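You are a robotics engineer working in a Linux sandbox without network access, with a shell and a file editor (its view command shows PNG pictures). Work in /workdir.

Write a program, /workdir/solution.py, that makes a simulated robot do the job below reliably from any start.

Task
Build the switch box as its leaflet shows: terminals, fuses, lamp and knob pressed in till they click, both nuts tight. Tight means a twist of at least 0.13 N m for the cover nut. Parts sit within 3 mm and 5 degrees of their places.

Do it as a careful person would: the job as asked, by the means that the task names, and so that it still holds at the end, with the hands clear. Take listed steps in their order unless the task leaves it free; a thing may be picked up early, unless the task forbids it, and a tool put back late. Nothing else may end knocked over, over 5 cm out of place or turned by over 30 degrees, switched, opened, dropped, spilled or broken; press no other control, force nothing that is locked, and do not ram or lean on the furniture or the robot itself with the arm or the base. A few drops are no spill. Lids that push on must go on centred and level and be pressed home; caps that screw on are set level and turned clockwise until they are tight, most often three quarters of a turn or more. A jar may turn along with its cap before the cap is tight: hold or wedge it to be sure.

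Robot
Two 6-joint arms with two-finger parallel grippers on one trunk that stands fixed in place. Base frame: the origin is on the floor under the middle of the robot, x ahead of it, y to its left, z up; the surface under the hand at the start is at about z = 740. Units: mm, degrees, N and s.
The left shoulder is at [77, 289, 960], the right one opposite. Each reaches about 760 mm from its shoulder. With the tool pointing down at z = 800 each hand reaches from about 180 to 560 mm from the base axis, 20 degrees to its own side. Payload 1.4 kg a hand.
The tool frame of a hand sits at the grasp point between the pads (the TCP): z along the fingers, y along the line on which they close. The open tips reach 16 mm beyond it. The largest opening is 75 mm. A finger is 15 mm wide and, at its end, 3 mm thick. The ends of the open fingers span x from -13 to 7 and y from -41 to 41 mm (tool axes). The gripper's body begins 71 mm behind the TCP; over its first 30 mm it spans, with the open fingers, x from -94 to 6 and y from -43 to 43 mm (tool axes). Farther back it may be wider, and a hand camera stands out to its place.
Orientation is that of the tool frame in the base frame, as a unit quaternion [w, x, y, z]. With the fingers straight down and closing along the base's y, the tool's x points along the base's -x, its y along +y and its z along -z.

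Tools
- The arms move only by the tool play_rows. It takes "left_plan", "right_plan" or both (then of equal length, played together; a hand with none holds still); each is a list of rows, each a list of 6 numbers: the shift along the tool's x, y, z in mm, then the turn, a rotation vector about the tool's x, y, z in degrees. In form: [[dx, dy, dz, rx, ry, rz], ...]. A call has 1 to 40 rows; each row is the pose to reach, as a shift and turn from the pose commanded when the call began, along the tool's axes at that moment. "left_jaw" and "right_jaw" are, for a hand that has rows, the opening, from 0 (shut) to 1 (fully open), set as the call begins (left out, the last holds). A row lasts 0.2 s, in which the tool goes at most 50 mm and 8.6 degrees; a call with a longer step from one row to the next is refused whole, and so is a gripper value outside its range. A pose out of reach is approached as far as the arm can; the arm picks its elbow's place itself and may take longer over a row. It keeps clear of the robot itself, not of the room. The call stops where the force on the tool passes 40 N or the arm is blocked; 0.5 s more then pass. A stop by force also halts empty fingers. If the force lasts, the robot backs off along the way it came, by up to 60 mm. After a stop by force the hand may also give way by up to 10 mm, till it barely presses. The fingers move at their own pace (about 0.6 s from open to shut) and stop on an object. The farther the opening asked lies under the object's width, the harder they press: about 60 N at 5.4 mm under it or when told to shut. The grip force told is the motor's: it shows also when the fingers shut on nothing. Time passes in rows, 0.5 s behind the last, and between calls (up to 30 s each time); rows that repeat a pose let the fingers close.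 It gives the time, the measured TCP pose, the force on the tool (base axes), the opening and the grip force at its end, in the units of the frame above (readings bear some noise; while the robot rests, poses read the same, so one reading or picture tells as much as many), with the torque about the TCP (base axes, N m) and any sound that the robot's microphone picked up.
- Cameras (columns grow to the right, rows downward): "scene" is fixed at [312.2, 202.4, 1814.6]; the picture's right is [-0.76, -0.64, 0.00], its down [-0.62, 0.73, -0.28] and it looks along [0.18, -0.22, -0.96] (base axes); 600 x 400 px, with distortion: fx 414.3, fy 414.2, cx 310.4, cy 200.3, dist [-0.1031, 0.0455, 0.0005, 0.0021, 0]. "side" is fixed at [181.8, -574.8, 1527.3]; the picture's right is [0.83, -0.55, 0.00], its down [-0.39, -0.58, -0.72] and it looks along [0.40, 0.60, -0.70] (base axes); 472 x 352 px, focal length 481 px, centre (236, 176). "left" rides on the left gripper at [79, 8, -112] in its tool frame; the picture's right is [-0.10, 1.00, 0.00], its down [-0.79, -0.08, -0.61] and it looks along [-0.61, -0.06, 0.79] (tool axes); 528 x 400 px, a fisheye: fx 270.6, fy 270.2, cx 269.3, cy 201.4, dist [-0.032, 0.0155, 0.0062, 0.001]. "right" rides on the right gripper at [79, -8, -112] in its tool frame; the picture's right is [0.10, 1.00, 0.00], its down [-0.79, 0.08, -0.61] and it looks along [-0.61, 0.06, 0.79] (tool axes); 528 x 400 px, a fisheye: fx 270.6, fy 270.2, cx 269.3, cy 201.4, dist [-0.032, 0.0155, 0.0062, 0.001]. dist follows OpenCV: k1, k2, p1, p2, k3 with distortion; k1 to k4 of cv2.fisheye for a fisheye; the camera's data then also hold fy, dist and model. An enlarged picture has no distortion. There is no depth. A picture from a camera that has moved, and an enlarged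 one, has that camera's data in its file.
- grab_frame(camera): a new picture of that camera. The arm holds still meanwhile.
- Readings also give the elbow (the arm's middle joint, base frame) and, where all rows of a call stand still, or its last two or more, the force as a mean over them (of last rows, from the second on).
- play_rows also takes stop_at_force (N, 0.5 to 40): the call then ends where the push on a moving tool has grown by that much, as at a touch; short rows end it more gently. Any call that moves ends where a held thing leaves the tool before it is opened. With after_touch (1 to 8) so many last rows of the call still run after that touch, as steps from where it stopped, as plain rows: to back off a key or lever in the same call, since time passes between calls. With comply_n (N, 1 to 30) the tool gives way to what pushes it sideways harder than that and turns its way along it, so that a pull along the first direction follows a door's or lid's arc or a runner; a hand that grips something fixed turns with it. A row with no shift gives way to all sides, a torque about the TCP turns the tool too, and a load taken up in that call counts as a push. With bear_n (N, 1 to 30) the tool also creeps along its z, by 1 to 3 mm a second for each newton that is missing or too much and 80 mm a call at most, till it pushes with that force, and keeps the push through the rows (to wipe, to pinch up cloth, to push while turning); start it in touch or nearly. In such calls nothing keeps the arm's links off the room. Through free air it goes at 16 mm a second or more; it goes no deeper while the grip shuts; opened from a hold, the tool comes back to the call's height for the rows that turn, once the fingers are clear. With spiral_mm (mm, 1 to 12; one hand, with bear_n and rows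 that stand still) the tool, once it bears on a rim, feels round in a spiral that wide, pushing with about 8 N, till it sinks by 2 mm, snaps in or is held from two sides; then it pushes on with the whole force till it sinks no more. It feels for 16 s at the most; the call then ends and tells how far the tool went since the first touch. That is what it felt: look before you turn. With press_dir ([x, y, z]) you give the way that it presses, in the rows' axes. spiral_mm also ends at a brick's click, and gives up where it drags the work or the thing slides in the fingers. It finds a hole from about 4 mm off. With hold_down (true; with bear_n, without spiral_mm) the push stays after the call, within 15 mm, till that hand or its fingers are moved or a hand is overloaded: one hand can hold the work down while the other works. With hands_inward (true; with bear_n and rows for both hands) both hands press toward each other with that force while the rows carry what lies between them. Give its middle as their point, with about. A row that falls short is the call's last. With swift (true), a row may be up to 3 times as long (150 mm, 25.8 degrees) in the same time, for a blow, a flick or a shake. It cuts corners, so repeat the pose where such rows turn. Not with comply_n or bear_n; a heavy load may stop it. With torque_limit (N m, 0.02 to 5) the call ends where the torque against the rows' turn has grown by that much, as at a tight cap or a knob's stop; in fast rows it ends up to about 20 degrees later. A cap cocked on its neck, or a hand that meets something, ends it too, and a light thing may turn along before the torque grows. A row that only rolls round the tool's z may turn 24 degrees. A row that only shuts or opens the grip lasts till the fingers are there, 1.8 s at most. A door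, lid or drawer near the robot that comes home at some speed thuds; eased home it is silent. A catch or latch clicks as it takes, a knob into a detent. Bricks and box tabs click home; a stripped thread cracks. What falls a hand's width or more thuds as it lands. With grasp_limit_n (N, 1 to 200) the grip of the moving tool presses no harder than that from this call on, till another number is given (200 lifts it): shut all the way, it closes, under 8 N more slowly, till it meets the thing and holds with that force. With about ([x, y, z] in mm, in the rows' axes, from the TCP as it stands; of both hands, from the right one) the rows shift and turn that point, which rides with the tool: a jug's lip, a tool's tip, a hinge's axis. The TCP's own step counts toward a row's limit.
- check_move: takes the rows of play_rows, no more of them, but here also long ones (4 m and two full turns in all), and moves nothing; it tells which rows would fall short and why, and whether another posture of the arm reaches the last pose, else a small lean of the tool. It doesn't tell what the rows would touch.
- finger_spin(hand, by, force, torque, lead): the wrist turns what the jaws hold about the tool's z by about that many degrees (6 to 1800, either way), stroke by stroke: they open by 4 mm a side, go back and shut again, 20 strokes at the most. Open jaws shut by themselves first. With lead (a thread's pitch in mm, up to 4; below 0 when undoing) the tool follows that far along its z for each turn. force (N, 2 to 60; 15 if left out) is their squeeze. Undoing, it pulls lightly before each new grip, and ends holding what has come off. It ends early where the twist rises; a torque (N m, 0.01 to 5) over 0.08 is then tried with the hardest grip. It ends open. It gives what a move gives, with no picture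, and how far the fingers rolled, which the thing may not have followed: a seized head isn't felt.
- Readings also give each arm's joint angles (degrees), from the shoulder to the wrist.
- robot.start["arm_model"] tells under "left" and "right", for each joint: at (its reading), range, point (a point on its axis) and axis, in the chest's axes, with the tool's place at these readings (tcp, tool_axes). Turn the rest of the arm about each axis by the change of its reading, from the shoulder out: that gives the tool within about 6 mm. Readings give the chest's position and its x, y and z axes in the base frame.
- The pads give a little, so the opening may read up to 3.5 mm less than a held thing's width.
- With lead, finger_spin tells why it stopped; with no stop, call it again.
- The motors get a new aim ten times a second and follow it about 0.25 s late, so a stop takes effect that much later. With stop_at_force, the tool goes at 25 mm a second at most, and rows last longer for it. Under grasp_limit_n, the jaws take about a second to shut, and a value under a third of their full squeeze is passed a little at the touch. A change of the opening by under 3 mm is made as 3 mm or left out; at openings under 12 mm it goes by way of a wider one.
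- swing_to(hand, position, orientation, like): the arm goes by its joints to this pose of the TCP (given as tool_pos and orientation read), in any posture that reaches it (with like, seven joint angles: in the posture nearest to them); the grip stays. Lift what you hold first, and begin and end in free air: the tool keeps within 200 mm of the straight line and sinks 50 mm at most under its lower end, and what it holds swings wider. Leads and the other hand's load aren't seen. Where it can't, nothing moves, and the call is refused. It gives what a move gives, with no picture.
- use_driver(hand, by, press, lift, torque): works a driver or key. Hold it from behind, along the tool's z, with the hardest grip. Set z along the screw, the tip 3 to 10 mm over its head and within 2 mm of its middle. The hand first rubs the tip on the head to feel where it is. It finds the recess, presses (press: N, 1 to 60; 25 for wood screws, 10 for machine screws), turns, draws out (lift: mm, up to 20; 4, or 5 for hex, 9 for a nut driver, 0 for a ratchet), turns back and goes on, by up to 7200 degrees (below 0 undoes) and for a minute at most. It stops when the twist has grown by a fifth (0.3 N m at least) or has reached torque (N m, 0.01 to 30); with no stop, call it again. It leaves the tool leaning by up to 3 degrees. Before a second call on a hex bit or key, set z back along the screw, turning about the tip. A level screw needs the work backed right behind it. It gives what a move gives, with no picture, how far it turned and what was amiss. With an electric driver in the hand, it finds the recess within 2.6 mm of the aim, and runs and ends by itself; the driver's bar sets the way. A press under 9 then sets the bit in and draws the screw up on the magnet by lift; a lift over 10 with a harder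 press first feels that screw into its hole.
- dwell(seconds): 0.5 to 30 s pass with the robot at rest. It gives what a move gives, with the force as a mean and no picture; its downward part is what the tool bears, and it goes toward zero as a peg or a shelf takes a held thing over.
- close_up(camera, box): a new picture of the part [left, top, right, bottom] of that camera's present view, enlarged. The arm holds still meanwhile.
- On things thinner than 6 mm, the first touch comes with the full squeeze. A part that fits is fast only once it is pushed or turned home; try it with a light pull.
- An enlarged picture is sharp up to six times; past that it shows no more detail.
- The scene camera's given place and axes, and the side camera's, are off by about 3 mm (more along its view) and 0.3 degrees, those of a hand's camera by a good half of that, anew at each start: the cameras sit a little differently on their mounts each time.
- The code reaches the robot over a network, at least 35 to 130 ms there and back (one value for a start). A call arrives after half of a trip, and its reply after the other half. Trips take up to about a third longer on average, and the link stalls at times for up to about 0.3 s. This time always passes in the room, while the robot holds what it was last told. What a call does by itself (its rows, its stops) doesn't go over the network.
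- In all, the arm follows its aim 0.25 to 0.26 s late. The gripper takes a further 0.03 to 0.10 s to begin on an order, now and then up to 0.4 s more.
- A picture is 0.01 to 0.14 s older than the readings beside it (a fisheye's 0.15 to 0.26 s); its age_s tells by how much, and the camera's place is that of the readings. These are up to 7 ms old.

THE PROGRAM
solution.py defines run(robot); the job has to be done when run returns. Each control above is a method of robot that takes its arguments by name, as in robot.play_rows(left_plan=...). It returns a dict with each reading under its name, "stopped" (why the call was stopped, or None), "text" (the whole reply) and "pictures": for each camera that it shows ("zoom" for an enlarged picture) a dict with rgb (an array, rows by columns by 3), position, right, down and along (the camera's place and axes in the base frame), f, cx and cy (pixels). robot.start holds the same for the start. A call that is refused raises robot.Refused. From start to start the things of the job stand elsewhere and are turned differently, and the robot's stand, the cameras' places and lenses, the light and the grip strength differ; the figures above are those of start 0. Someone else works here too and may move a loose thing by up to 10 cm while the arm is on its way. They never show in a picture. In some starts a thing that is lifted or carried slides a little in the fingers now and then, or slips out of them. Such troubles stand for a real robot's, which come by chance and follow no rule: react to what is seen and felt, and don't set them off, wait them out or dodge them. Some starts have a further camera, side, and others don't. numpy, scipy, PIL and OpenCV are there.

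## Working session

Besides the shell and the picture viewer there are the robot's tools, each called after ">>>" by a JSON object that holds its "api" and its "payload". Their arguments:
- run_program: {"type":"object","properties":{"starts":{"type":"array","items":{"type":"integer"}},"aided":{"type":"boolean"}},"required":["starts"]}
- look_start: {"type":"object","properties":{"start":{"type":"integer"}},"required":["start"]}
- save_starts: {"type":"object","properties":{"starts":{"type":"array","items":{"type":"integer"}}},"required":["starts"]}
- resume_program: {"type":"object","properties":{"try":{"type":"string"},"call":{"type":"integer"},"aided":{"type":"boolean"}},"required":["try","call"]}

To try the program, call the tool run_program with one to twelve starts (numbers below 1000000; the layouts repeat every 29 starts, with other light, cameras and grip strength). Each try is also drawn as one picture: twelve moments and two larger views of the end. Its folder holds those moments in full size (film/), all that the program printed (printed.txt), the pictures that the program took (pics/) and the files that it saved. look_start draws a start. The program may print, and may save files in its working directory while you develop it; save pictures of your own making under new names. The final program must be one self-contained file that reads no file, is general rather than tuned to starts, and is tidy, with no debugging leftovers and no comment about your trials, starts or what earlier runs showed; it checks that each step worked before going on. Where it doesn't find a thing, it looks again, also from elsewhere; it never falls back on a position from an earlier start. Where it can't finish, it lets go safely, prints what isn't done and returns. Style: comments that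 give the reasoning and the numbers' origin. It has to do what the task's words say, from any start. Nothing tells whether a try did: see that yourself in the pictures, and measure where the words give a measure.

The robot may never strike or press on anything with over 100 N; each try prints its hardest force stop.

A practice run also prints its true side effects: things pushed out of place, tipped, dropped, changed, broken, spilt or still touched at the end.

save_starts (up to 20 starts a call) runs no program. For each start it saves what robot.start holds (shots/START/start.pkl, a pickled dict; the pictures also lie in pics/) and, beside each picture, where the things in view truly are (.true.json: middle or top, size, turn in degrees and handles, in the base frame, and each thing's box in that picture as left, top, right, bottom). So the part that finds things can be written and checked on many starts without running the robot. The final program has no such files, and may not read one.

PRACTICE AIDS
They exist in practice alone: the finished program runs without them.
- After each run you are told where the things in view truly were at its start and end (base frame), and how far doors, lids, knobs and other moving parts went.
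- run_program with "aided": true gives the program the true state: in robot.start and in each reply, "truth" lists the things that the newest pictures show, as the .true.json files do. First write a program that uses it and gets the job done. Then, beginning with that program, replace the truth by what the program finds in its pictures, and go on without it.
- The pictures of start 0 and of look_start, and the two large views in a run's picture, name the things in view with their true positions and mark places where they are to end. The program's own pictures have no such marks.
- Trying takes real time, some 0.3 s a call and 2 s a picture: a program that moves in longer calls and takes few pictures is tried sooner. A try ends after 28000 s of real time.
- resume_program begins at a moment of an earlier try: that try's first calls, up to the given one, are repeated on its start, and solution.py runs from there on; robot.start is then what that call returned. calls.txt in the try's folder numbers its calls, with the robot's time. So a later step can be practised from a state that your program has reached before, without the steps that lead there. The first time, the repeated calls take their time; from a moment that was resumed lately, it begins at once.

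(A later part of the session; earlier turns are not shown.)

```bash
cd /workdir && cat lib/vision.py lib/finding.py
```

```text
from models import *

# ----------------------------------------------------------------------------------------------------
# Fitting shapes to pictures
# ----------------------------------------------------------------------------------------------------


def camera_frame(picture):
    axes = np.array([picture['right'], picture['down'], picture['along']], float).T
    return frame(Rotation.from_matrix(axes).as_matrix(), picture['position'])


def lens_pixels(picture, points):
    """Where points (camera's frame) show in a camera's whole picture, with its lens's distortion."""
    ray = points[:, :2] / np.maximum(points[:, 2:], 1)
    r = norm(ray)[:, None] + 1e-9
    d = picture.get('dist', np.zeros(4))
    if picture.get('model') == 'fisheye':
        t = np.arctan(r)
        ray = ray * t / r * (1 + d[0] * t ** 2 + d[1] * t ** 4 + d[2] * t ** 6 + d[3] * t ** 8)
    else:
        ray = ray * (1 + d[0] * np.minimum(r, 1) ** 2 + d[1] * np.minimum(r, 1) ** 4)
    return ray * [picture['f'], picture.get('fy', picture['f'])] + [picture['cx'], picture['cy']]


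def zoom_box(picture, points, least=0):
    """The part of a camera's picture to enlarge so that it shows the points, if any of them are in view."""
    size = np.array(picture['rgb'].shape[1::-1])
    uv = np.clip(lens_pixels(picture, points), 0, size)
    # An enlarged picture gains detail up to six times.
    form = np.ones(2) if picture.get('model') == 'fisheye' else size / size[0]
    half = np.minimum(form * max((np.ptp(uv, axis=0) / form).max() / 2 + 3, size[0] / 12, least), size / 2)
    middle = np.clip((uv.min(axis=0) + uv.max(axis=0)) / 2, half, size - half)
    return [int(v) for v in np.r_[middle - half, middle + half]]


def sample(image, uv):
    return cv2.remap(image, np.float32(uv[None]), None, cv2.INTER_LINEAR, borderMode=cv2.BORDER_REPLICATE)[0].astype(float)


class View:
    """An enlarged (so undistorted) picture, its camera's pose, and the things that may hide others in it."""

    def __init__(self, picture, T, screens=()):
        self.rgb, self.T, self.screens = picture['rgb'], T, list(screens)
        self.f, self.centre = picture['f'], np.array([picture['cx'], picture['cy']]) - 0.5
        self.size, self.shading = np.array(self.rgb.shape[1::-1]), False
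        self.tone = cv2.GaussianBlur(self.rgb.astype(np.float32), (0, 0), 0.8) + 25

    def pixels(self, points):
        """Pixels of points that are given in the camera's frame."""
        return points[..., :2] / np.maximum(points[..., 2:], 1) * self.f + self.centre

    def project(self, points):
        return self.pixels(apply(inv(self.T), points))

    def rays(self, uv):
        return np.c_[(np.atleast_2d(uv) - self.centre) / self.f, np.ones(len(np.atleast_2d(uv)))] @ self.T[:3, :3].T

    def grid(self, n):
        """Pixels that are spread evenly over the picture, n by n."""
        return (np.array(list(np.ndindex(n, n))) + 0.5) / n * self.size

    def inside(self, uv, rim=3):
        return ((uv >= rim) & (uv <= self.size - 1 - rim)).all(axis=-1)

    def unscreened(self, points):
        """Which points no screen hides."""
        free = np.ones(len(points), bool)
        for shape, place, grow in self.screens:
            back = inv(place)
            free[free] = ~shape.hides(apply(back, points[free]), apply(back, self.T[:3, 3]), grow)
        return free

    def visible(self, shape, T):
        """Points and tangents (shape's frame) of the edges that can be seen with the shape at T."""
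        eye = apply(inv(T), self.T[:3, 3])
        points, tangents = shape.edges(eye, self.shading)
        end_on = np.abs((unit(points - eye) * tangents).sum(axis=1)) > 0.97
        keep = np.flatnonzero(self.inside(self.project(apply(T, points))) & ~end_on)
        keep = keep[~shape.hides(points[keep], eye)]
        keep = keep[self.unscreened(apply(T, points[keep]))]
        return points[keep], tangents[keep]

    def normals(self, points, tangents):
        """Pixels of edge points (camera's frame) and the edges' normals in the picture."""
        uv = self.pixels(points)
        along = unit(self.pixels(points + 0.2 * tangents) - uv)
        return uv, np.c_[-along[:, 1], along[:, 0]]

    def crossings(self, uv, normal, reach):
        """Edges met within `reach` pixels along each normal: their offsets and their weights (0 to 1)."""
        steps = np.arange(-reach - 2, reach + 3)
        along = np.c_[normal[:, 1], -normal[:, 0]]
        profile = 0
        for side in (-2, 0, 2):
            at = (uv[:, None] + side * along[:, None] + steps[:, None] * normal[:, None]).astype(np.float32)
            profile = profile + cv2.remap(self.tone, at, None, cv2.INTER_LINEAR, borderMode=cv2.BORDER_REPLICATE) / 3
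        slope = norm(profile[:, 2:] - profile[:, :-2])
        before, here, after = slope[:, :-2], slope[:, 1:-1], slope[:, 2:]
        peak = (here > before) & (here >= after)
        offset = steps[2:-2] + peak * 0.5 * (before - after) / np.minimum(before - 2 * here + after, -1e-6)
        # An edge is to count alike in light and shade. A step of 8 % is about three times the pictures' grain.
        step = norm((profile[:, 3:-1] - profile[:, 1:-3]) / profile[:, 2:-2])
        return offset, peak * step ** 3 / (step ** 3 + 0.08 ** 3)

    def misses(self, points, tangents, T, blur):
        """Each edge point's miss in pixels, its weight, and its derivative by a twist in the shape's frame.

        Edges that are found farther off than about `blur` pixels count little."""
        C = inv(self.T) @ T
        seen = apply(C, points)
        uv, normal = self.normals(seen, tangents @ C[:3, :3].T)
        offset, weight = self.crossings(uv, normal, int(2.5 * blur) + 1)
        weight = weight * np.exp(-0.5 * (offset / blur) ** 2)
        miss = (weight * offset).sum(axis=1) / (weight.sum(axis=1) + 1e-6)
        slope = np.c_[normal, -(normal * seen[:, :2]).sum(axis=1) / seen[:, 2]] * self.f / seen[:, 2:] @ C[:3, :3]
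        return miss, weight.max(axis=1), np.c_[slope, np.radians(np.cross(points, slope))]


class Fit:
    """A shape moved from T till its edges lie on those of the pictures.

    `spread` is the covariance (or six deviations) of the twist, in the shape's frame, by which the shape may
    differ from `prior`. `found` is the share of its `count` visible edge points that the pictures show."""

    def __init__(self, views, shape, T, spread, blurs=(6, 4, 2.5, 1.5, 1.2), prior=None):
        prior = T if prior is None else prior
        spread = np.asarray(spread, float)
        stiff = np.linalg.inv(spread) if spread.ndim == 2 else np.diag(spread ** -2.0)
        found, self.information = np.zeros(0), np.zeros((6, 6))
        for blur in blurs:
            seen = [(view, *view.visible(shape, T)) for view in views]
            seen = [s for s in seen if len(s[1]) > 3]
            for _ in range(3 if seen else 0):
                terms = [view.misses(points, tangents, T, blur) for view, points, tangents in seen]
                miss, found, slope = (np.concatenate(x) for x in zip(*terms))
                # Neighbouring points err alike, so each counts as a measure to two blurs only.
                weighted = slope * found[:, None] / (2 * blur) ** 2
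                self.information = weighted.T @ slope
                pull = weighted.T @ miss - stiff @ untwist(inv(prior) @ T)
                T = T @ twist(np.linalg.solve(self.information + stiff, pull))
        self.T, self.count, self.found = T, len(found), found.sum() / max(len(found), 1)
        self.shown = found, [apply(T, points) for _, points, _ in seen]
        self.change = untwist(inv(prior) @ T)
        self.strain = float(self.change @ stiff @ self.change)
        self.spread = np.linalg.inv(self.information + stiff)

    def evidence(self, view, cell):
        """The length of edges, in cells of so many pixels, that speak for the fit, less those that speak against it.

        Edges that fall together in the picture count once."""
        found, points = self.shown
        if not len(points):
            return 0.0
        cells = np.unique(view.project(points[0]) // cell, axis=0, return_inverse=True)[1].ravel()
        return (np.bincount(cells, found) / np.bincount(cells) - 0.35).sum()


def search(view, shape, T, reach, turns=(0,), count=3):
    """Poses of the shape whose edges suit the picture best, up to `reach` pixels aside and turned by `turns`."""
    small = cv2.resize(np.log(view.tone), None, fx=0.5, fy=0.5, interpolation=cv2.INTER_AREA)
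    gx, gy = (cv2.Sobel(small, cv2.CV_32F, *d, scale=0.25) for d in ((1, 0), (0, 1)))
    whole = np.sqrt((gx ** 2 + gy ** 2).sum(axis=2))
    n = int(reach / 2)
    maps = []
    for a in np.arange(12) * np.pi / 12:
        across = norm(gx * np.cos(a) + gy * np.sin(a))
        suits = (across / (whole + 1e-6)) ** 8 * whole ** 2 / (whole ** 2 + 0.15 ** 2)
        maps.append(np.pad(cv2.GaussianBlur(suits.astype(np.float32), (0, 0), 1.2), n))
    points, tangents = view.visible(shape, T)
    if len(points) < 4:
        return [T]
    some = slice(None, None, 1 + len(points) // 300)
    middle = apply(inv(view.T) @ T, points.mean(axis=0))
    results = []
    for degrees in turns:
        C = turn(unit(middle) * degrees) @ inv(view.T) @ T
        uv, normal = view.normals(apply(C, points[some]), tangents[some] @ C[:3, :3].T)
        kind = np.round(np.arctan2(normal[:, 1], normal[:, 0]) * 12 / np.pi).astype(int) % 12
        score = np.zeros((2 * n + 1, 2 * n + 1), np.float32)
        for (u, v), k in zip((uv[view.inside(uv)] / 2).astype(int), kind[view.inside(uv)]):
            score += maps[k][v:v + 2 * n + 1, u:u + 2 * n + 1]
        for v, u in np.argwhere((score == cv2.dilate(score, np.ones((5, 5)))) & (score > 0.7 * score.max())):
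            aim = np.r_[(view.pixels(middle) + 2 * np.array([u - n, v - n]) - view.centre) / view.f, 1]
            results.append((score[v, u], view.T @ turn(np.degrees(np.cross(unit(middle), unit(aim)))) @ C))
    results.sort(key=lambda result: -result[0])
    return [pose for _, pose in results[:count]] or [T]


def scene_view(robot, points, zoom, scale):
    """Enlarged scene pictures that cover the points, joined into one view straight down with `scale` pixels a mm."""
    lens = robot.grab_frame(camera='scene')['pictures']['scene']
    size, axes = np.array(lens['rgb'].shape[1::-1]), camera_frame(lens)[:3, :3]
    T = frame(np.c_[-Y, -X, -Z], lens['position'])
    f = scale * (T[2, 3] - points[:, 2].min())
    seen = apply(inv(T), points)
    uv = seen[:, :2] / seen[:, 2:] * f
    lens_matrix = np.c_[np.eye(3, 2) * f, np.r_[-uv.min(axis=0), 1]]
    rgb = np.zeros((*np.ptp(uv, axis=0).astype(int)[::-1], 3), np.uint8)
    # The tiles overlap by an eighth, since an enlarged picture doesn't bend as the whole one does.
    uv = np.clip(lens_pixels(lens, apply(inv(camera_frame(lens)), points)), 0, size)
    half, pitch = size / zoom / 2, size / zoom * 7 / 8
    for tile in np.unique((uv - uv.min(axis=0)) // pitch, axis=0):
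        middle = np.clip(uv.min(axis=0) + (tile + 0.5) * pitch, half, size - half)
        picture = robot.close_up(camera='scene', box=[int(v) for v in np.r_[middle - half, middle + half]])['pictures']['zoom']
        view = View(picture, camera_frame(picture))
        # Each picture has its own exposure; that of the whole one is taken for all.
        some = view.grid(30)
        whole = sample(lens['rgb'], lens_pixels(lens, view.rays(some) @ axes * 1000))
        gain = np.median((whole + 1) / (sample(view.rgb, some) + 1))
        warp = lens_matrix @ T[:3, :3].T @ view.T[:3, :3] @ np.linalg.inv(np.c_[np.eye(3, 2) * view.f, np.r_[view.centre, 1]])
        cv2.warpPerspective(cv2.convertScaleAbs(view.rgb, alpha=gain), warp, rgb.shape[1::-1], rgb,
                            cv2.INTER_LINEAR, cv2.BORDER_TRANSPARENT)
    return View({'rgb': rgb, 'f': f, 'cx': lens_matrix[0, 2] + 0.5, 'cy': lens_matrix[1, 2] + 0.5}, T)
from things import *

# ----------------------------------------------------------------------------------------------------
# Finding the things
# ----------------------------------------------------------------------------------------------------

# Colours are taken as logarithms against the board's, which takes out the light. Hues: red and blue over green.
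# A shaded face is lit by the wood round it, so each hue is taken as the way from two thirds of it to the whole.
HUES = {'wood': (0, 0), 'plain': (-0.19, 0.18), 'blue': (-0.54, 0.61), 'green': (-0.73, -0.34),
        'brass': (-0.02, -0.45), 'gleam': (-0.14, -0.14), 'red': (1.08, -0.07)}
TABLE_COLOUR = np.array([0.25, 0.27, 0.18])
# Plain things differ in their level of green: black is -0.3 (0.1 where it gleams), a grey terminal 0.4, a fuse 0.77.
BLACK_BELOW, DARK_BELOW, PALE_ABOVE, FUSE_ABOVE = -0.55, 0.22, -0.15, 0.58
GLEAM_ABOVE = 0.52      # brass that mirrors a lamp has nearly the table's hue, but is lighter


def outlines(view, shape, T, tone=None):
    """The outlines of a shape's solids in a view; with a tone, of those that have it (pale, if not painted)."""
    return [cv2.convexHull(view.project(apply(T, hull)).astype(np.float32))[:, 0]
            for k, hull in enumerate(shape.hulls) if tone in (None, shape.tones.get(k, 'pale'))]


def fill(image, polygons, value, rim=0):
    for polygon in polygons:
        polygon = np.int32(np.clip(polygon, -1e4, 1e4) * 16)
        cv2.fillConvexPoly(image, polygon, value, shift=4)
        if rim:
            cv2.polylines(image, [polygon], True, value, 2 * rim, shift=4)
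    return image


def on_level(view, uv, z):
    """The point at the height z that shows at a pixel."""
    ray = view.rays(uv)[0]
    return view.T[:3, 3] + ray * (z - view.T[2, 3]) / min(ray[2], -0.01)


def along_sight(view, T, z):
    """T, shifted along the line of sight till its origin is at the height z."""
    return frame(T[:3, :3], on_level(view, view.project(T[:3, 3]), z))


def level_spread(T, aside, up, tilt, yaw):
    """The covariance of the pose T from its deviations in the room's axes."""
    return spread_in(frame(T[:3, :3].T), (aside, aside, up, tilt, tilt, yaw))


def locate(view, shape, T, reach, rise=0.05):
    """The best fit of a large thing that stands level, within `reach` mm of T and turned any way."""
    pixels, best = reach * view.f / norm(T[:3, 3] - view.T[:3, 3]), None
    for yaw in sorted(range(-87, 91, 3), key=abs):
        for S in search(view, shape, T @ turn(Z * yaw), pixels, count=2):
            start = along_sight(view, frame(T[:3, :3] @ rot(Z * yaw), S[:3, 3]), T[2, 3])
            fit = Fit([view], shape, start, (8, 8, rise, 0.02, 0.02, 3), (12, 8, 6, 4, 2.5, 1.5, 1.2))
            best = fit if best is None or fit.found * fit.count > best.found * best.count else best
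        if best.found > 0.6:
            break
    return best


class Finder:
    """Finds loose parts in one view: by colour, then by outline in every way that they may lie, then by edges."""

    def __init__(self, view, bench, parts):
        self.view, self.bench, self.parts, self.sightings = view, bench, list(parts), {}
        view.screens += [(BOX, bench.box, 0.5), (FIXTURES, bench.board, -1.0)]
        view.shading = True         # it shifts with the light, so it spoils a measure, but it tells which way up a part is
        log = np.log(cv2.GaussianBlur(view.rgb.astype(np.float32), (0, 0), 1.2) + 10)
        uv = view.grid(30)
        ground = np.array([on_level(view, p, bench.board[2, 3]) for p in uv])
        off_board = (np.abs(apply(inv(bench.board), ground)[:, :2]) > BOARD_HALF).any(axis=1)
        wood = log[uv[:, 1].astype(int), uv[:, 0].astype(int)] - np.outer(off_board, TABLE_COLOUR)
        log -= np.median(wood[view.unscreened(ground) | (np.arange(len(uv)) == 0)], axis=0).astype(np.float32)
        self.level = log[..., 1]
        far = np.array([np.minimum(*((log[..., 0] - self.level - share * red) ** 2
                                     + (log[..., 2] - self.level - share * blue) ** 2 for share in (0.67, 1)))
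                        for red, blue in HUES.values()])
        like = np.exp((far.min(axis=0) - far) / 0.008)
        like = dict(zip(HUES, like / like.sum(axis=0)))
        # The board's sheen is half plain, so the less plain a pixel is, the darker it has to be to count as dark.
        plain = np.minimum((log[..., 2] - log[..., 0]) / np.ptp(HUES['plain']), 1)
        like['dark'] = np.maximum(like['plain'] * (self.level < DARK_BELOW - 0.8 * (1 - plain)), self.level < BLACK_BELOW)
        like['pale'] = like['plain'] * np.clip(0.5 + 2 * (self.level - PALE_ABOVE), 0.3, 1)
        like['brass'] += like.pop('gleam') * (self.level > GLEAM_ABOVE)
        # A pixel votes for a tone (1) or against it (-1); where a known thing has that tone, it says nothing.
        self.votes = {tone: (2 * share - 1) * view.rgb.any(axis=2) for tone, share in like.items()}
        for shape, T, _ in view.screens:
            if shape is not FIXTURES:
                self.strike_out(shape, T)
        for part in bench.parts:
            if part.T is not None and part not in parts:
                self.strike_out(part.kind.shape, part.T)

    def strike_out(self, shape, T):
        """Small parts may still be found on the box and the cover, where those have another tone."""
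        if (apply(inv(self.view.T) @ T, shape.corners)[:, 2] > 1).any():
            for tone, votes in self.votes.items():
                fill(votes, outlines(self.view, shape, T, tone if shape in (BOX, COVER.shape) else None), 0, rim=3)

    def find(self, ghosts=()):
        """Gives the parts their poses, the surest first."""
        while self.parts:
            blobs = {tone: self.blobs(tone) for tone in {part.tone for part in self.parts}}
            options = [(*self.sighting(part, blob), part) for part in self.parts for blob in blobs[part.tone]]
            options = [(worth, score, T, part) for worth, score, T, part in options
                       if score > 0.45 and self.likely(part, T[:3, 3], ghosts)]
            if not options:
                break
            worth, score, T, part = max(options, key=lambda option: 0.5 * option[0] + option[1])
            trace('found', part.name, worth, score, np.r_[T[:3, 3], T[2, :3]], np.sort([o[1] for o in options if o[3] is part])[-3:])
            part.T = T
            self.strike_out(part.kind.shape, T)
            self.parts.remove(part)

    def likely(self, part, spot, ghosts):
        """A part lies neither where another does, nor where its kind has proved a ghost, nor behind the board."""
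        return (self.bench.vacant(spot) and all(norm(spot - place) > 9 for kind, place in ghosts if kind is part.kind)
                and apply(inv(self.bench.board), spot)[0] < BOARD_HALF[0] + 35)

    def blobs(self, tone):
        """Boxes round the patches of a tone: left, top, width, height and their area."""
        mask = cv2.morphologyEx(np.uint8(self.votes[tone] > 0.2), cv2.MORPH_OPEN, np.ones((7, 7)))
        return [tuple(blob) for blob in cv2.connectedComponentsWithStats(mask)[2][1:] if blob[4] > 150]

    def sighting(self, part, blob):
        """The pose in which the part explains a blob best: how much speaks for it, how well (0 to 1) it fits, the pose."""
        key = part.kind, part.tone, blob
        if key not in self.sightings:
            self.sightings[key] = max(self.candidates(part, blob), key=lambda option: option[0], default=(0, 0, None))
        return self.sightings[key]

    def ways(self, part, spot):
        """Groups of like poses that a part may have at a spot, with a toll for an unlikely lie, and if they lean."""
        kind, board = part.kind, self.bench.board
        local = apply(inv(board), spot)
        leans = [np.eye(4)] + [turn(np.cross(Z, board[:3, k]) * np.sign(local[k]) * degrees)
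                               for k in (0, 1) for degrees in (17, 33) if abs(abs(local[k]) - BOARD_HALF[k] - 5) < 22]
        for (k, lie), lean in itertools.product(enumerate(kind.lies), leans):
            yaws = np.arange(0, 360 // (len(kind.twins) if abs(lie[2, 2]) > 0.9 else 1), 15)
            for some in np.split(yaws, 4 if len(yaws) == 24 else 1):
                yield 0.02 * k, lean is not leans[0], [shift(spot) @ lean @ turn(Z * yaw) @ lie for yaw in some]
        for T in self.bench.stands(kind):
            if norm((T[:3, 3] - spot)[:2] / [2, 1]) < 15:
                yield -0.15, False, [T @ turn(Z * yaw) for yaw in (-8, 0, 8)]

    def rested(self, part, T):
        """T, shifted along the line of sight till the part rests on what is under it. A slight tilt is dropped."""
        up = part.kind.up(T)
        level = angle(up, Z) < 6
        if level:
            T = frame(rot(np.degrees(np.cross(up, Z))) @ T[:3, :3], T[:3, 3])
        for _ in range(3):
            skin = apply(T, part.kind.shape.skin)
            floor = self.bench.floor(T[None, :3, 3] if level else skin, part)
            # A level part whose middle is this near the board can't be beside it.
            if level and (np.abs(apply(inv(self.bench.board), T[:3, 3])[:2]) < BOARD_HALF + 4).all():
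                floor = np.maximum(floor, self.bench.board[2, 3])
            T = along_sight(self.view, T, T[2, 3] + np.percentile(floor - skin[:, 2], 100 if level else 97))
        return T

    def unpropped(self, part, T):
        """Whether a part is tilted without bearing on two levels. It may still lean on a neighbour, but seldom does."""
        skin = apply(T, part.kind.shape.skin)
        floor = self.bench.floor(skin, part)
        return angle(part.kind.up(T), Z) > 3 and np.ptp(floor[skin[:, 2] - floor < (skin[:, 2] - floor).min() + 4.5]) < 5

    def candidates(self, part, blob):
        view, shape = self.view, part.kind.shape
        middle, z = np.add(blob[:2], np.divide(blob[2:4], 2)), self.bench.board[2, 3]
        z = self.bench.floor(on_level(view, middle, z + 10)[None], part)[0]
        spot = on_level(view, middle, z + 10) - 10 * Z
        scale = view.f / max(apply(inv(view.T), spot)[2], 1)       # pixels a mm; the outlines are matched at one a mm
        area = blob[4] / scale ** 2
        if not 60 < area < 3500:
            return
        radius = int(1.3 * part.kind.radius) + 4
        size = (np.divide(blob[2:4], scale) + 2 * radius).astype(int)
        corner = middle - size * scale / 2

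        def cut(image):
            warp = np.c_[np.eye(2) * scale, corner]
            return cv2.warpAffine(cv2.blur(image, (round(scale),) * 2), warp, size.tolist(), flags=cv2.WARP_INVERSE_MAP | 1)

        def outline(T, origin, extent):
            return fill(np.zeros(extent[::-1], np.float32), [(p - origin) / scale for p in outlines(view, shape, T)], 1)

        def match(T):
            template = outline(T, view.project(T[:3, 3]) - radius * scale, (2 * radius,) * 2)
            _, gain, _, at = cv2.minMaxLoc(cv2.matchTemplate(votes, template, cv2.TM_CCORR))
            return gain, frame(T[:3, :3], on_level(view, corner + np.add(at, radius) * scale, T[2, 3]))
        votes = np.max([cut(self.votes[tone]) for tone in {part.tone, *shape.tones.values()}], axis=0)
        matches = [(*max(map(match, poses), key=lambda m: m[0]), toll, leans) for toll, leans, poses in self.ways(part, spot)]
        matches.sort(key=lambda m: -m[0] * (1 - 2 * m[2]))
        matches = matches[:20] + [(gain, T, toll, True) for gain, T, toll, leans in matches[:2] if toll >= 0 and not leans]
        blurs = np.array([2, 1.3, 0.8, 0.6]) * scale ** 0.8 + 0.4
        for gain, T, toll, leans in matches:
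            if gain > max(0.7 * matches[0][0], 0.4 * min(area, 400)):
                tilt = 9 if leans else 0.1
                T = self.rested(part, Fit([view], shape, T, level_spread(T, 3, 0.5, tilt, 10), blurs).T)
                fit = Fit([view], shape, T, level_spread(T, 1, 0.1, 0.1, 3), blurs[-2:])
                inside = outline(fit.T, corner, size) > 0
                filled = votes[inside].sum() / max(inside.sum(), min(area, 1.3 * inside.sum()), 1)
                score = fit.found * (0.5 + 0.5 * filled) + 0.15 * filled
                if part.tone == 'pale' and inside.any():
                    light = np.percentile(cut(self.level)[inside], 70)
                    score -= np.clip((FUSE_ABOVE - light) * (1 if part.kind is FUSE else -1), 0, 0.15)
                worth = fit.evidence(view, 1.6 * scale) / (4 * part.kind.radius) + 0.5 * filled - toll
                worth -= 0.15 * self.unpropped(part, fit.T)
                trace('  cand', part.name, fit.T[:3, 3], fit.T[2, :3], gain, toll, self.unpropped(part, fit.T), fit.found, filled, score, worth)
                yield worth, score, fit.T
```

```bash
cd /workdir && cat lib/models.py | sed -n 1,220p; cat exp/dev.py; cat lib/tracing.py lib/devtools.py; cat tmp/sm.sh tmp/tr.sh; ls runs | tail -30
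```

```text
from shapes import *

# ----------------------------------------------------------------------------------------------------
# The things. All sizes were measured in enlarged pictures. The box's frame has its origin on the board
# under the box's middle; the switch is at its -x side and the rail at its +y end.
# ----------------------------------------------------------------------------------------------------

RIM, COVER_TOP, STUD_TOP, SHAFT_TOP = 42.0, 44.5, 58.0, 55.0
RAIL_X, RAIL_TOP, HOLDER_TOP = 15.95, 11.0, 18.0
SLOTS, HOLDERS, STUDS = (16.0, 33.0, 50.0), (-15.9, -45.9), (76.0, -76.0)     # their y
NOTCH_X, NOTCH_Y, NOTCH_FLOOR = -30.0, 90.0, 20.0
SHAFT, LAMP_HOLE = (-36.0, 40.0), (-36.0, -40.0)
BOARD, BOARD_HALF = 12.0, np.array([160.0, 330.0])      # its thickness, and half its size round the box
NESTS, NEST_TOP = [(35.0, -175.0), (35.0, -235.0)], 12.0      # pairs of bars on which a fuse can stand
LAMP_RING, COVER_REST = (35.0, -295.0), (85.0, 225.0)


def box_shape():
    s = Shape(2.0)
    for m in (1, -1):
        s.block(m * 58.9, m * 56, -91.5, 91.5, 0, RIM, '')
        s.line((m * 58.9, -91.5, RIM), (m * 58.9, 91.5, RIM))
        for z in (4.3, RIM):
            s.line((m * 56, -88.5, z), (m * 56, 88.5, z))
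        s.line((-56, m * 88.5, 4.3), (56, m * 88.5, 4.3))
        for z in (1.1, 3.6):        # the base plate
            s.line((-59, m * 91.6, z), (59, m * 91.6, z))
            s.line((m * 59, -91.6, z), (m * 59, 91.6, z))
        for corner, notch in ((-58.9, NOTCH_X - 11), (58.9, NOTCH_X + 11)):
            s.block(corner, notch, m * 91.5, m * 88.5, 0, RIM, '')
            for y, x in ((m * 91.5, corner), (m * 88.5, corner * 56 / 59)):
                s.line((x, y, RIM), (notch, y, RIM), (notch, y, NOTCH_FLOOR), (NOTCH_X, y, NOTCH_FLOOR))
            s.line((corner, m * 91.5, 4), (corner, m * 91.5, RIM))
        s.block(NOTCH_X - 11, NOTCH_X + 11, m * 91.5, m * 88.5, 0, NOTCH_FLOOR, '')
    s.block(-58.9, 58.9, -91.5, 91.5, 0, 4.3, '')
    for y in STUDS:
        s.rod(0, y, 4.85, 4, RIM)
        s.paint('brass')
        s.rod(0, y, 2.85, RIM, STUD_TOP - 1, 's')
        s.circle(0, y, STUD_TOP, 1.9)
    s.rod(*SHAFT, 12.8, 4, 35.85)
    s.paint('dark')
    s.rod(*SHAFT, 3.0, 36, SHAFT_TOP - 1, 's')
    s.circle(*SHAFT, SHAFT_TOP + 0.2, 1.8)
    for y in HOLDERS:
        s.block(RAIL_X - 22.9, RAIL_X + 22.9, y - 10.85, y + 10.85, 4.6, HOLDER_TOP, 'lh', 2.0)
        for m in (1, -1):
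            s.circle(RAIL_X + m * 12, y, HOLDER_TOP, 3.35)
    s.block(RAIL_X - 11, RAIL_X + 11, 4, 61.9, 4, RAIL_TOP, 'h')
    s.paint('brass')
    for y in 7.5 + 17 * np.arange(4):       # the dividers between the terminals' slots
        s.prism([(y - 0.65, RAIL_TOP), (y + 0.65, RAIL_TOP), (y + 0.65, 17), (y, 19.1), (y - 0.65, 17)],
                0, RAIL_X - 11, RAIL_X + 11, '')
        s.paint('dark')
        s.line((RAIL_X - 11, y, 19.1), (RAIL_X + 11, y, 19.1))
        for m in (1, -1):
            s.line(*[(RAIL_X + x, y + m * 0.65, z) for x, z in ((-11, 17), (-11, RAIL_TOP), (11, RAIL_TOP), (11, 17))])
    return s.done()


def fixtures_shape():
    """What stands fixed on the board beside the box."""
    s = Shape(1.5)
    for (x, y), m in itertools.product(NESTS, (1, -1)):
        s.block(x - 21, x + 21, y + m * 4.5, y + m * 11.5, 0, NEST_TOP)
    for a in range(0, 360, 45):
        s.prism([np.add(LAMP_RING, rot(Z * b)[:2, 0] * r) for b, r in ((a, 9), (a, 12.5), (a + 45, 12.5), (a + 45, 9))],
                2, 0, 11.5, '')
    s.block(*np.add(np.repeat(COVER_REST, 2), (-58, 58, -70, 70)), 0, NEST_TOP, '')
    return s.done()


def ground_shape():
    """The board and the table under it."""
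    s = Shape(8.0)
    s.block(*np.c_[-BOARD_HALF, BOARD_HALF].ravel(), -BOARD, 0, 'h')
    s.block(-600, 600, -900, 900, -BOARD - 50, -BOARD, '')
    return s.done()


def surroundings_shape():
    """Room that is left to other things: all behind the board, and a low layer off its ends."""
    s = Shape(8.0)
    x, y = BOARD_HALF
    s.block(x + 35, 600, -900, 900, -BOARD, 300, '')
    for m in (1, -1):
        s.block(-x - 40, 600, m * (y + 60), m * 900, -BOARD, 30, '')
    return s.done()


# A part's frame has its origin in the part's middle and stands as the part does in the finished box.
def terminal_shape():
    s = Shape(1.3)
    s.soft_block((-20, -7, -8), (20, 7, 14), 0.8)
    for m in (1, -1):
        s.prism([(m * 20, -8), (m * 20, -14), (m * 13.4, -14), (m * 11.3, -10.9), (m * 11.3, -8)], 1, -7, 7)
        s.circle(m * 9, 0, 14.2, 3.5)
        s.line(*[(m * 20.1, y, z) for y, z in rectangle(-4, 4, -3, 5) + [(-4, -3)]])
    return s.done()


def fuse_shape():
    s = Shape(1.3)
    s.soft_block((-21, -9, -4), (21, 9, 14), 1.5)
    for m in (1, -1):
        s.rod(m * 12, 0, 2.95, -11, -4, 'hs')
        s.paint('brass')
        s.rod(m * 12, 0, 1.3, -14, -11, 'l')
    return s.done()


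def grommet_shape():
    s = Shape(1.3)
    s.block(-10.6, 10.6, -2.02, 2.02, -8.7, 12.6, '')
    for m in (1, -1):
        flange = [(m * y, z) for y, z in ((6.55, 12.6), (6.55, -12.6), (3.53, -12.6), (2.02, -9.6), (2.02, 12.6))]
        s.prism(flange, 0, -14.05, 14.05, 'lh')
        for y, z in flange[:3]:
            s.line((-14.05, y, z), (14.05, y, z))
        s.line(*[(m * x, y, 12.6) for x, y in ((14.05, 2.02), (10.6, 2.02), (10.6, -2.02), (14.05, -2.02))])
        s.line((m * 10.6, 2.02, -8.7), (m * 10.6, -2.02, -8.7))
    return s.done()


def nut_shape():
    s = Shape(1.1)
    s.rod(0, 0, 10.72, -2.5, 7.5, ribs=0.18)
    s.rod(0, 0, 7.3, -7.5, -2.5, 'ls')
    s.circle(0, 0, 7.5, 3.15)
    s.circle(0, 0, -7.5, 3.6)
    return s.done()


def knob_shape():
    s = Shape(1.3)
    s.rod(0, 0, 13.72, -8, 3, 'ls', ribs=0.16)
    s.dome(13.1, 3, 7.9, 1.8)
    return s.done()


def lamp_shape():
    s = Shape(1.0)
    s.dome(8.92, 4.1, 16, 4.1)
    s.circle(0, 0, 4.1, 8.92)
    s.rod(0, 0, 10.9, 0, 2.5, 'ls')
    s.paint('pale')
    s.circle(0, 0, 3.15, 10.48)
    s.rod(0, 0, 7.4, -16, 0, 'ls')
    return s.done()


def cover_shape():
    """The cover's origin is in the middle of its upper face."""
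    s = Shape(2.0)
    s.block(-59.95, 59.95, -92.4, 92.4, RIM - COVER_TOP, 0, 'h', 3.0)
    holes = [(0, y, 3.7) for y in STUDS] + [(45, y, 1.6) for y in (7.8, 18.8, 29.8)]
    for x, y, r in holes + [(*SHAFT, 4.1), (*LAMP_HOLE, 7.8)]:
        s.circle(x, y, 0, r)
    for x in (35.9, 41.4):          # a slot
        s.line((x, 62, 0), (x, 74, 0))
    s.block(4, 16, -30, 30, 11, 21.5, '')       # the handle
    s.paint('dark')
    for m in (1, -1):
        s.block(4.6, 15.4, m * 29.1, m * 19.2, 0, 11, 'l')
        s.paint('dark')
    return s.done()


BOX, FIXTURES, GROUND, SURROUNDINGS = box_shape(), fixtures_shape(), ground_shape(), surroundings_shape()

# A finger is a wedge with a flat inner face. Rows: the tool's z, the x of its slanted back, its thickness.
TIP, FINGER_FRONT = 16.0, 6.5
FINGER = np.array([(TIP, -5.5, 2.6), (0, -19, 5.0), (-14, -28, 7.8), (-30, -49, 18), (-50, -94, 26), (-66, -94, 26)])
PAD = 0.4                                      # a finger's face lies this much outside the opening read


@functools.lru_cache(None)
def gripper_shape(opening):
    """The gripper as its camera sees it, with the fingers' outlines as edges."""
    s = Shape(1.0)
    for m in (1, -1):
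        def out(thickness):
            return m * (opening / 2 + PAD + thickness)
        for rows in zip(FINGER[:-1], FINGER[1:]):
            s.hulls.append(np.array([(x, out(y), z) for z, back, thick in rows
                                     for x in (FINGER_FRONT, back) for y in (0, thick)]))
        s.line((-26.3, out(0), -12), (-17.5, out(0), 2), (-5.3, out(0), 15.5), (5.5, out(0), TIP))
        s.line(*[(FINGER_FRONT, out(y), z) for y, z in ((0.3, 15), (1.8, 15), (2.6, 14), (5, 0), (7.8, -14))])
    s.block(-94, FINGER_FRONT, -45, 45, -100, -60, '')
    return s.done()


def gripper_skin():
    """Points all over the shut gripper, and for each the way it goes as the fingers open."""
    points, sides = [], []
    for z in np.r_[np.arange(TIP, -30, -3.0), np.arange(-32, -67, -6.0)]:
        back, thick = (np.interp(-z, -FINGER[:, 0], FINGER[:, k]) for k in (1, 2))
        gap = 3 if z > -30 else 8
        xs = np.linspace(back, FINGER_FRONT, int((FINGER_FRONT - back) / gap) + 2)
        ys = np.linspace(0, thick, int(thick / gap) + 2)
        for x, y, m in itertools.product(xs, ys, (1, -1)):
            if x in xs[[0, -1]] or y in ys[[0, -1]]:
                points.append((x, m * (y + PAD), z))
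                sides.append(m)
    # The body, the motor and wrist behind it, the camera's rod, and the camera on either side of it.
    for box in ((-94, 6.5, -45, 45, -101, -66), (-80, -8, -36, 36, -200, -101),
                (0, 75, -14, 14, -127, -115), (74, 98, -20, 20, -133, -108)):
        grid = [np.linspace(a, b, int((b - a) / 12) + 2) for a, b in zip(box[::2], box[1::2])]
        shell = [p for p in itertools.product(*grid) if any(v in g[[0, -1]] for v, g in zip(p, grid))]
        points += shell
        sides += [0] * len(shell)
    return np.array(points), np.outer(sides, Y / 2)


SKIN, SKIN_OPENING = gripper_skin()
SKIN_HULL = SKIN[ConvexHull(SKIN).vertices]
import sys;sys.path.insert(0,'/workdir/lib')
import job,hands,tracing,numpy as np
from tracing import *
RESUME=None      # (run folder, call)
NUTS=True
HIDE=False
NOCLICK=False
def truth(name):
    t=S['robot'].truth
    if not t: return ''
    t=t if isinstance(t,list) else t['things']
    return [(x['centre'],x['foot_top_z'],x['yaw'],x['tilt']) for x in t if x['name'] in (name,'switch box') and x['centre'][2]>768 and abs(x['centre'][0]-520)<70]
insp=hands.Hand.inspect
def inspect(self,part,seat,move):
    h=insp(self,part,seat,move);trace('   truth',truth(part.name));return h
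hands.Hand.inspect=inspect
if not NUTS:
    fin=job.Job.finish
    def finish(self,seat,move):
        if seat.fastening!='thread': return fin(self,seat,move)
        self.use(move.arm).inspect(move.part,seat,move);move.part.done=True;return True
    job.Job.finish=finish
if NOCLICK:
    ph=hands.Hand.press_home
    def press_home(self,seat,home,point):
        if self.part and seat.fastening=='click': self.press(home,point,3)
        else: ph(self,seat,home,point)
    hands.Hand.press_home=press_home
if HIDE:
    seek=job.Job.seek
    def hidden(self):
        job.Job.seek=seek;old=[p.T for p in self.bench.parts]
        for p in self.bench.parts:
            if p is not self.bench.cover: p.T=None
        seek(self)
        for p,T in zip(self.bench.parts,old): trace('HAND-FOUND',p.name,None if p.T is None else p.T[:3,3],T[:3,3]);p.T=T
    job.Job.seek=hidden
def run(robot):
    if not RESUME: return job.run(Counting(robot))
    j=restore(robot,*RESUME);j.troubles=job.Mishap,job.Blocked,robot.Refused
    n=sum(p.done for p in j.bench.parts);j.steps=j.steps[len(j.steps)-12+n:];j.prepare=lambda:None
    job.Job,J=(lambda robot:j),job.Job
    tracing.checkpoint0=tracing.checkpoint
    def ck(o,tag):
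        job.Job=J;p=o.__dict__.pop('prepare',None);tracing.checkpoint(o,tag)
    job.checkpoint=ck
    job.run(S['robot'])
"""Development only: lines with trace(...) are stripped from the final program."""
import numpy as np,os,time,pickle
np.set_printoptions(precision=2,suppress=True,linewidth=250)
S=dict(n=0,on=False,robot=None,t0=time.time(),pics=True)
def fmt(a):
    if isinstance(a,(float,np.floating)): return f'{a:.2f}'
    return str(a)
def trace(*a,view=None,items=()):
    if not S['on']: return
    tag=''
    if view is not None and S['pics']:
        from devtools import draw,Image
        S['n']+=1;tag=f" #{S['n']}";os.makedirs('dbg',exist_ok=True)
        Image.fromarray(draw(view,items,1.5,1.4)).save(f"dbg/{S['n']:03d}.jpg",quality=88)
        import things
        names={id(getattr(things,k)):k for k in('BOX','FIXTURES')};names.update({id(k.shape):k.name for k in vars(things).values() if type(k).__name__=='Kind'})
        def nm(sh): return names.get(id(sh),'gripper')
        with open(f"dbg/{S['n']:03d}.pkl",'wb') as f: pickle.dump(dict(what=a[0],call=S['robot'].calls if S['robot'] else 0,rgb=view.rgb,f=view.f,centre=view.centre,T=view.T,items=[(nm(i[0]),i[1]) for i in items],screens=[(nm(sh),T,g,sh.high[1] if nm(sh)!='gripper' else 2*(abs(sh.hulls[0][0,1])-.4)) for sh,T,g in view.screens]),f)
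    r=S['robot']
    with open('trace.txt','a') as f: print(f"[{r.calls if r else ''} {time.time()-S['t0']:.0f}s]",*map(fmt,a),tag,file=f)
class Counting:
    def __init__(s,robot): s.r=robot;s.start=robot.start;s.Refused=robot.Refused;s.calls=0;s.time=0;s.truth=robot.start.get('truth');S['robot']=s;S['on']=True
    def __getattr__(s,n):
        f=getattr(s.r,n)
        def g(**k):
            r=f(**k);s.calls+=1;s.last=r
            if r.get('truth'): s.truth=r['truth']
            s.time=r.get('time_s',getattr(s,'time',0))
            return r
        return g

def checkpoint(obj,tag=''):
    """Saves the program's state, so that resume_program can go on from this call."""
    r=S['robot']
    if not S['on'] or r is None: return
    os.makedirs('ckpt',exist_ok=True)
    class P(pickle.Pickler):
        def persistent_id(s,o):
            if o is r: return 'robot'
            if o is r.Refused: return 'refused'
            if type(o).__name__=='Kind': return 'kind:'+o.name
            if isinstance(o,dict) and 'pictures' in o and 'text' in o: return 'reply'
    with open(f'ckpt/{r.calls:04d}.pkl','wb') as f: P(f).dump((obj,S['n']))
    trace('CKPT',r.calls,tag,'t=',getattr(r,'time',0))
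def restore(robot,name,call):
    import things
    r=Counting(robot);r.calls=call
    class U(pickle.Unpickler):
        def persistent_load(s,i):
            if i=='robot': return r
            if i=='refused': return robot.Refused
            if i=='reply': return robot.start
            return getattr(things,i[5:].upper())
    obj,S['n']=U(open(f'/workdir/runs/{name}/ckpt/{call:04d}.pkl','rb')).load()
    return obj
import sys,json,glob,pickle,time
from things import *
from PIL import Image
np.set_printoptions(precision=2,suppress=True,linewidth=200)
KINDS={'cover panel':COVER,'cable grommet':GROMMET,'cover nut':NUT,'fuse carrier':FUSE,'pilot lamp':LAMP,'fluted knob':KNOB,'grey terminal':TERMINAL,'blue terminal':TERMINAL,'green terminal':TERMINAL}
TONES={'cover panel':'pale','cable grommet':'dark','cover nut':'brass','fuse carrier':'pale','pilot lamp':'red','fluted knob':'dark','grey terminal':'pale','blue terminal':'blue','green terminal':'green'}
def truth_of(i):
    th={}
    for f in glob.glob(f'/workdir/shots/{i%29}/pics/*.true.json'):
        for t in json.load(open(f))['things']: th[(t['name'],tuple(t['centre']))]=t
    return list(th.values())
def truth_bench(th):
    c=[t for t in th if t['name']=='switch box'][0]['centre'];B=shift([c[0],c[1],752]);parts=[]
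    for t in th:
        if t['name'] in KINDS:
            k=KINDS[t['name']];T=shift(t['centre'])@turn(Z*(t['yaw']+90))@turn(X*t['tilt'])
            if k is COVER: T=shift([t['centre'][0],t['centre'][1],767])
            parts.append(Part(t['name'],k,TONES[t['name']],T))
    return Bench(parts,B,B)
class FakeRobot:
    def __init__(s,i): s.start=pickle.load(open(f'/workdir/shots/{i}/start.pkl','rb'))
def draw(view,items,scale=1,gain=1.0):
    im=np.clip(cv2.resize(view.rgb,None,fx=scale,fy=scale,interpolation=cv2.INTER_CUBIC)*gain,0,255).astype(np.uint8)
    for it in items:
        sh,T=it[:2];col=it[2] if len(it)>2 else (255,0,255)
        p,t=view.visible(sh,T)
        for u,v in (view.project(apply(T,p))+.5)*scale-.5:
            cv2.circle(im,(int(u*16),int(v*16)),10,col,-1,cv2.LINE_AA,4)
    return im
def sheet(ims,cols,name='/workdir/tmp/m.png'):
    h=max(i.shape[0] for i in ims);w=max(i.shape[1] for i in ims)
    W=np.zeros((h*((len(ims)+cols-1)//cols),w*cols,3),np.uint8)
    for i,m in enumerate(ims): W[(i//cols)*h:(i//cols)*h+m.shape[0],(i%cols)*w:(i%cols)*w+m.shape[1]]=m
    Image.fromarray(W).save(name)
def describe(m,B):
    def tl(T):
        T=T@m.grasp;return f"{'CD' if T[2,0]<0 else 'BD'}{angle(T[:3,2],-Z):.0f}"
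    e=inv(B)@m.end
    return f"{m.arm.hand[0]} w{m.width:.0f} d{m.part.kind.depths[m.index]} {tl(m.start)}>{tl(m.end)} ({m.costs[0]:.1f},{m.costs[1]:.1f})"+('' if m.last else f"@{e[0,3]:.0f},{e[1,3]:.0f},{e[2,3]:.0f}")

def load_dbg(f):
    import things
    d=pickle.load(open(f,'rb'))
    def sh(n,w=0): return gripper_shape(round(w)) if n=='gripper' else getattr(things,n) if n.isupper() else getattr(things,n.upper()).shape
    v=View(dict(rgb=d['rgb'],f=d['f'],cx=d['centre'][0]+.5,cy=d['centre'][1]+.5),d['T'],[(sh(n,w),T,g) for n,T,g,w in d['screens']])
    return d['what'],v,d['items']
for r in /workdir/runs/$1*; do echo "== $r"; grep -e PLAN -e TROUBLE -e INSPECT -e tighten -e landed -e "SURVEY missing \['" $r/trace.txt | sed 's/stopped in row \([0-9]*\).*measured one/row \1/; s/  */ /g; s/\[ /[/g; s/\(landed [^]]*\] [^]]*\]\).*/\1/; s/^\[\([0-9]*\) [0-9]*s\]/\1/' | cut -c1-${2:-170}; done
awk -F'[][ ]' -v a=$2 -v b=$3 '$2>=a && $2<=b' $(ls -d /workdir/runs/$1* | head -1)/trace.txt | grep -v -e ' cand ' -e '] found ' -e '  lead' | sed 's/; the commanded pose.*//; s/  */ /g; s/\[ /[/g' | cut -c1-${4:-210}
032_start56
033_start56
034_start85
035_start68
036_start36
036_start42
036_start46
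037_start30
037_start45
037_start50
037_start53
037_start55
037_start62
037_start67
038_start67
039_start62
040_start62
041_start62
041_start67
042_start50
042_start67
043_start116
043_start118
043_start119
043_start121
043_start122
043_start124
043_start127
043_start128
043_start130
```

```bash
cd /workdir && for r in runs/043*; do echo "== $r"; grep -e TROUBLE $r/trace.txt | cut -c1-200; done; bash tmp/sm.sh 043_start118 200 | head -70
```

```text
== runs/043_start116
[67 246s] TROUBLE green terminal the green terminal does not sit in the fingers as it should 
== runs/043_start118
[274 833s] TROUBLE grey terminal the grey terminal does not go in 
[346 1011s] TROUBLE grey terminal the grey terminal is not on its seat 
[390 1106s] TROUBLE grey terminal no grey terminal is to be seen 
[432 1195s] TROUBLE grey terminal no grey terminal is to be seen 
[474 1284s] TROUBLE grey terminal no grey terminal is to be seen 
[516 1376s] TROUBLE grey terminal no grey terminal is to be seen 
[558 1462s] TROUBLE grey terminal no grey terminal is to be seen 
[600 1551s] TROUBLE grey terminal no grey terminal is to be seen 
[642 1640s] TROUBLE grey terminal no grey terminal is to be seen 
[678 1718s] TROUBLE grey terminal the grey terminal is not where it was 
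[726 1824s] TROUBLE grey terminal no grey terminal is to be seen 
[768 1915s] TROUBLE grey terminal no grey terminal is to be seen 
== runs/043_start119
== runs/043_start121
== runs/043_start122
== runs/043_start124
[341 1011s] TROUBLE cable grommet the cable grommet is not where it was 
[437 1226s] TROUBLE cable grommet the cable grommet does not go in 
== runs/043_start127
[544 1902s] TROUBLE cover nut the fingers miss the nut 
== runs/043_start128
[196 594s] TROUBLE grey terminal the grey terminal has slid too far in the fingers 
[559 1480s] TROUBLE cover nut the cover nut does not go in 
== runs/043_start130
== /workdir/runs/043_start118
54 PLAN green terminal 3.19 ['r w40 d4.0 CD5>CD5 (0.0,0.0)@-110,-70,7', 'r w40 d1.5 BD35>CD55 (0.0,0.8)'] 
85 landed [0. 0. 0.] [0.82 0.73 -4.93 -0.62 0.05 -0. ]
92 INSPECT green terminal [-0.06 -0.17 0.44 -0.07 0.14 1.06] 0.81 
92 PLAN blue terminal 4.82 ['r w40 d4.0 CD0>BD0 (0.0,0.0)@-129,-150,7', 'l w40 d1.5 CD45>BD45 (0.2,0.0)@-130,170,14', 'l w40 d4.0 CD45>CD45 (0.0,1.1)'] 
143 landed [0. 0. 0.] [0.08 -1.19 -5.87 -0.61 0.73 0.6 ]
151 INSPECT blue terminal [0.02 -0.05 0.48 0.48 -0.11 -0.07] 0.81 
151 PLAN grey terminal 3.84 ['r w40 d1.5 CD50>BD40 (0.2,0.0)@-89,-210,14', 'r w40 d4.0 BD15>BD15 (0.0,1.3)'] 
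185 landed [0. 0. 0.] [-0.22 0.2 -12.22 -0.32 0.63 -0.02]
193 landed [0. 0.6 0. ] [-0.49 -1.21 -11.79 -0.38 0.06 0.65]
207 landed [-0. -0.6 -0. ] [-0.42 -1.08 -12.03 -0.46 0.16 0.24]
219 landed [0. 0. 0.] [-0.73 -1.43 -12.31 -0.87 0.15 0.08]
233 landed [0. 1.2 0. ] [0.35 -2.4 -11.37 -0.95 -0.15 0.17]
260 landed [0. 1.8 0. ] [0.02 -2.52 -11.08 -1.23 -0.55 0.58]
274 TROUBLE grey terminal the grey terminal does not go in 
304 PLAN grey terminal 2.95 ['r w40 d4.0 BD15>BD15 (0.0,1.3)'] 
329 landed [0. 0.6 0. ] [0.89 0.17 -4.67 -0.46 -0.39 -0.22]
343 INSPECT grey terminal [-0.2 0.18 -6.94 -0.24 -0.17 0.49] 0.07 
346 INSPECT grey terminal [-0.2 0.2 -4.95 -0.13 -0.06 -0.34] 0.28 
346 TROUBLE grey terminal the grey terminal is not on its seat 
369 SURVEY missing ['grey terminal'] #72
372 SURVEY missing ['grey terminal'] #73
374 SURVEY missing ['grey terminal'] #74
376 SURVEY missing ['grey terminal'] #75
378 SURVEY missing ['grey terminal'] #76
380 SURVEY missing ['grey terminal'] #77
384 SURVEY missing ['grey terminal'] #78
386 SURVEY missing ['grey terminal'] #79
388 SURVEY missing ['grey terminal'] #80
390 SURVEY missing ['grey terminal'] #81
390 TROUBLE grey terminal no grey terminal is to be seen 
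413 SURVEY missing ['grey terminal'] #82
416 SURVEY missing ['grey terminal'] #83
418 SURVEY missing ['grey terminal'] #84
420 SURVEY missing ['grey terminal'] #85
422 SURVEY missing ['grey terminal'] #86
426 SURVEY missing ['grey terminal'] #87
428 SURVEY missing ['grey terminal'] #88
430 SURVEY missing ['grey terminal'] #89
432 SURVEY missing ['grey terminal'] #90
432 TROUBLE grey terminal no grey terminal is to be seen 
455 SURVEY missing ['grey terminal'] #91
458 SURVEY missing ['grey terminal'] #92
460 SURVEY missing ['grey terminal'] #93
462 SURVEY missing ['grey terminal'] #94
464 SURVEY missing ['grey terminal'] #95
468 SURVEY missing ['grey terminal'] #96
470 SURVEY missing ['grey terminal'] #97
472 SURVEY missing ['grey terminal'] #98
474 SURVEY missing ['grey terminal'] #99
474 TROUBLE grey terminal no grey terminal is to be seen 
497 SURVEY missing ['grey terminal'] #100
500 SURVEY missing ['grey terminal'] #101
502 SURVEY missing ['grey terminal'] #102
504 SURVEY missing ['grey terminal'] #103
506 SURVEY missing ['grey terminal'] #104
510 SURVEY missing ['grey terminal'] #105
512 SURVEY missing ['grey terminal'] #106
514 SURVEY missing ['grey terminal'] #107
516 SURVEY missing ['grey terminal'] #108
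516 TROUBLE grey terminal no grey terminal is to be seen 
539 SURVEY missing ['grey terminal'] #109
542 SURVEY missing ['grey terminal'] #110
544 SURVEY missing ['grey terminal'] #111
546 SURVEY missing ['grey terminal'] #112
548 SURVEY missing ['grey terminal'] #113
552 SURVEY missing ['grey terminal'] #114
554 SURVEY missing ['grey terminal'] #115
556 SURVEY missing ['grey terminal'] #116
558 SURVEY missing ['grey terminal'] #117
```

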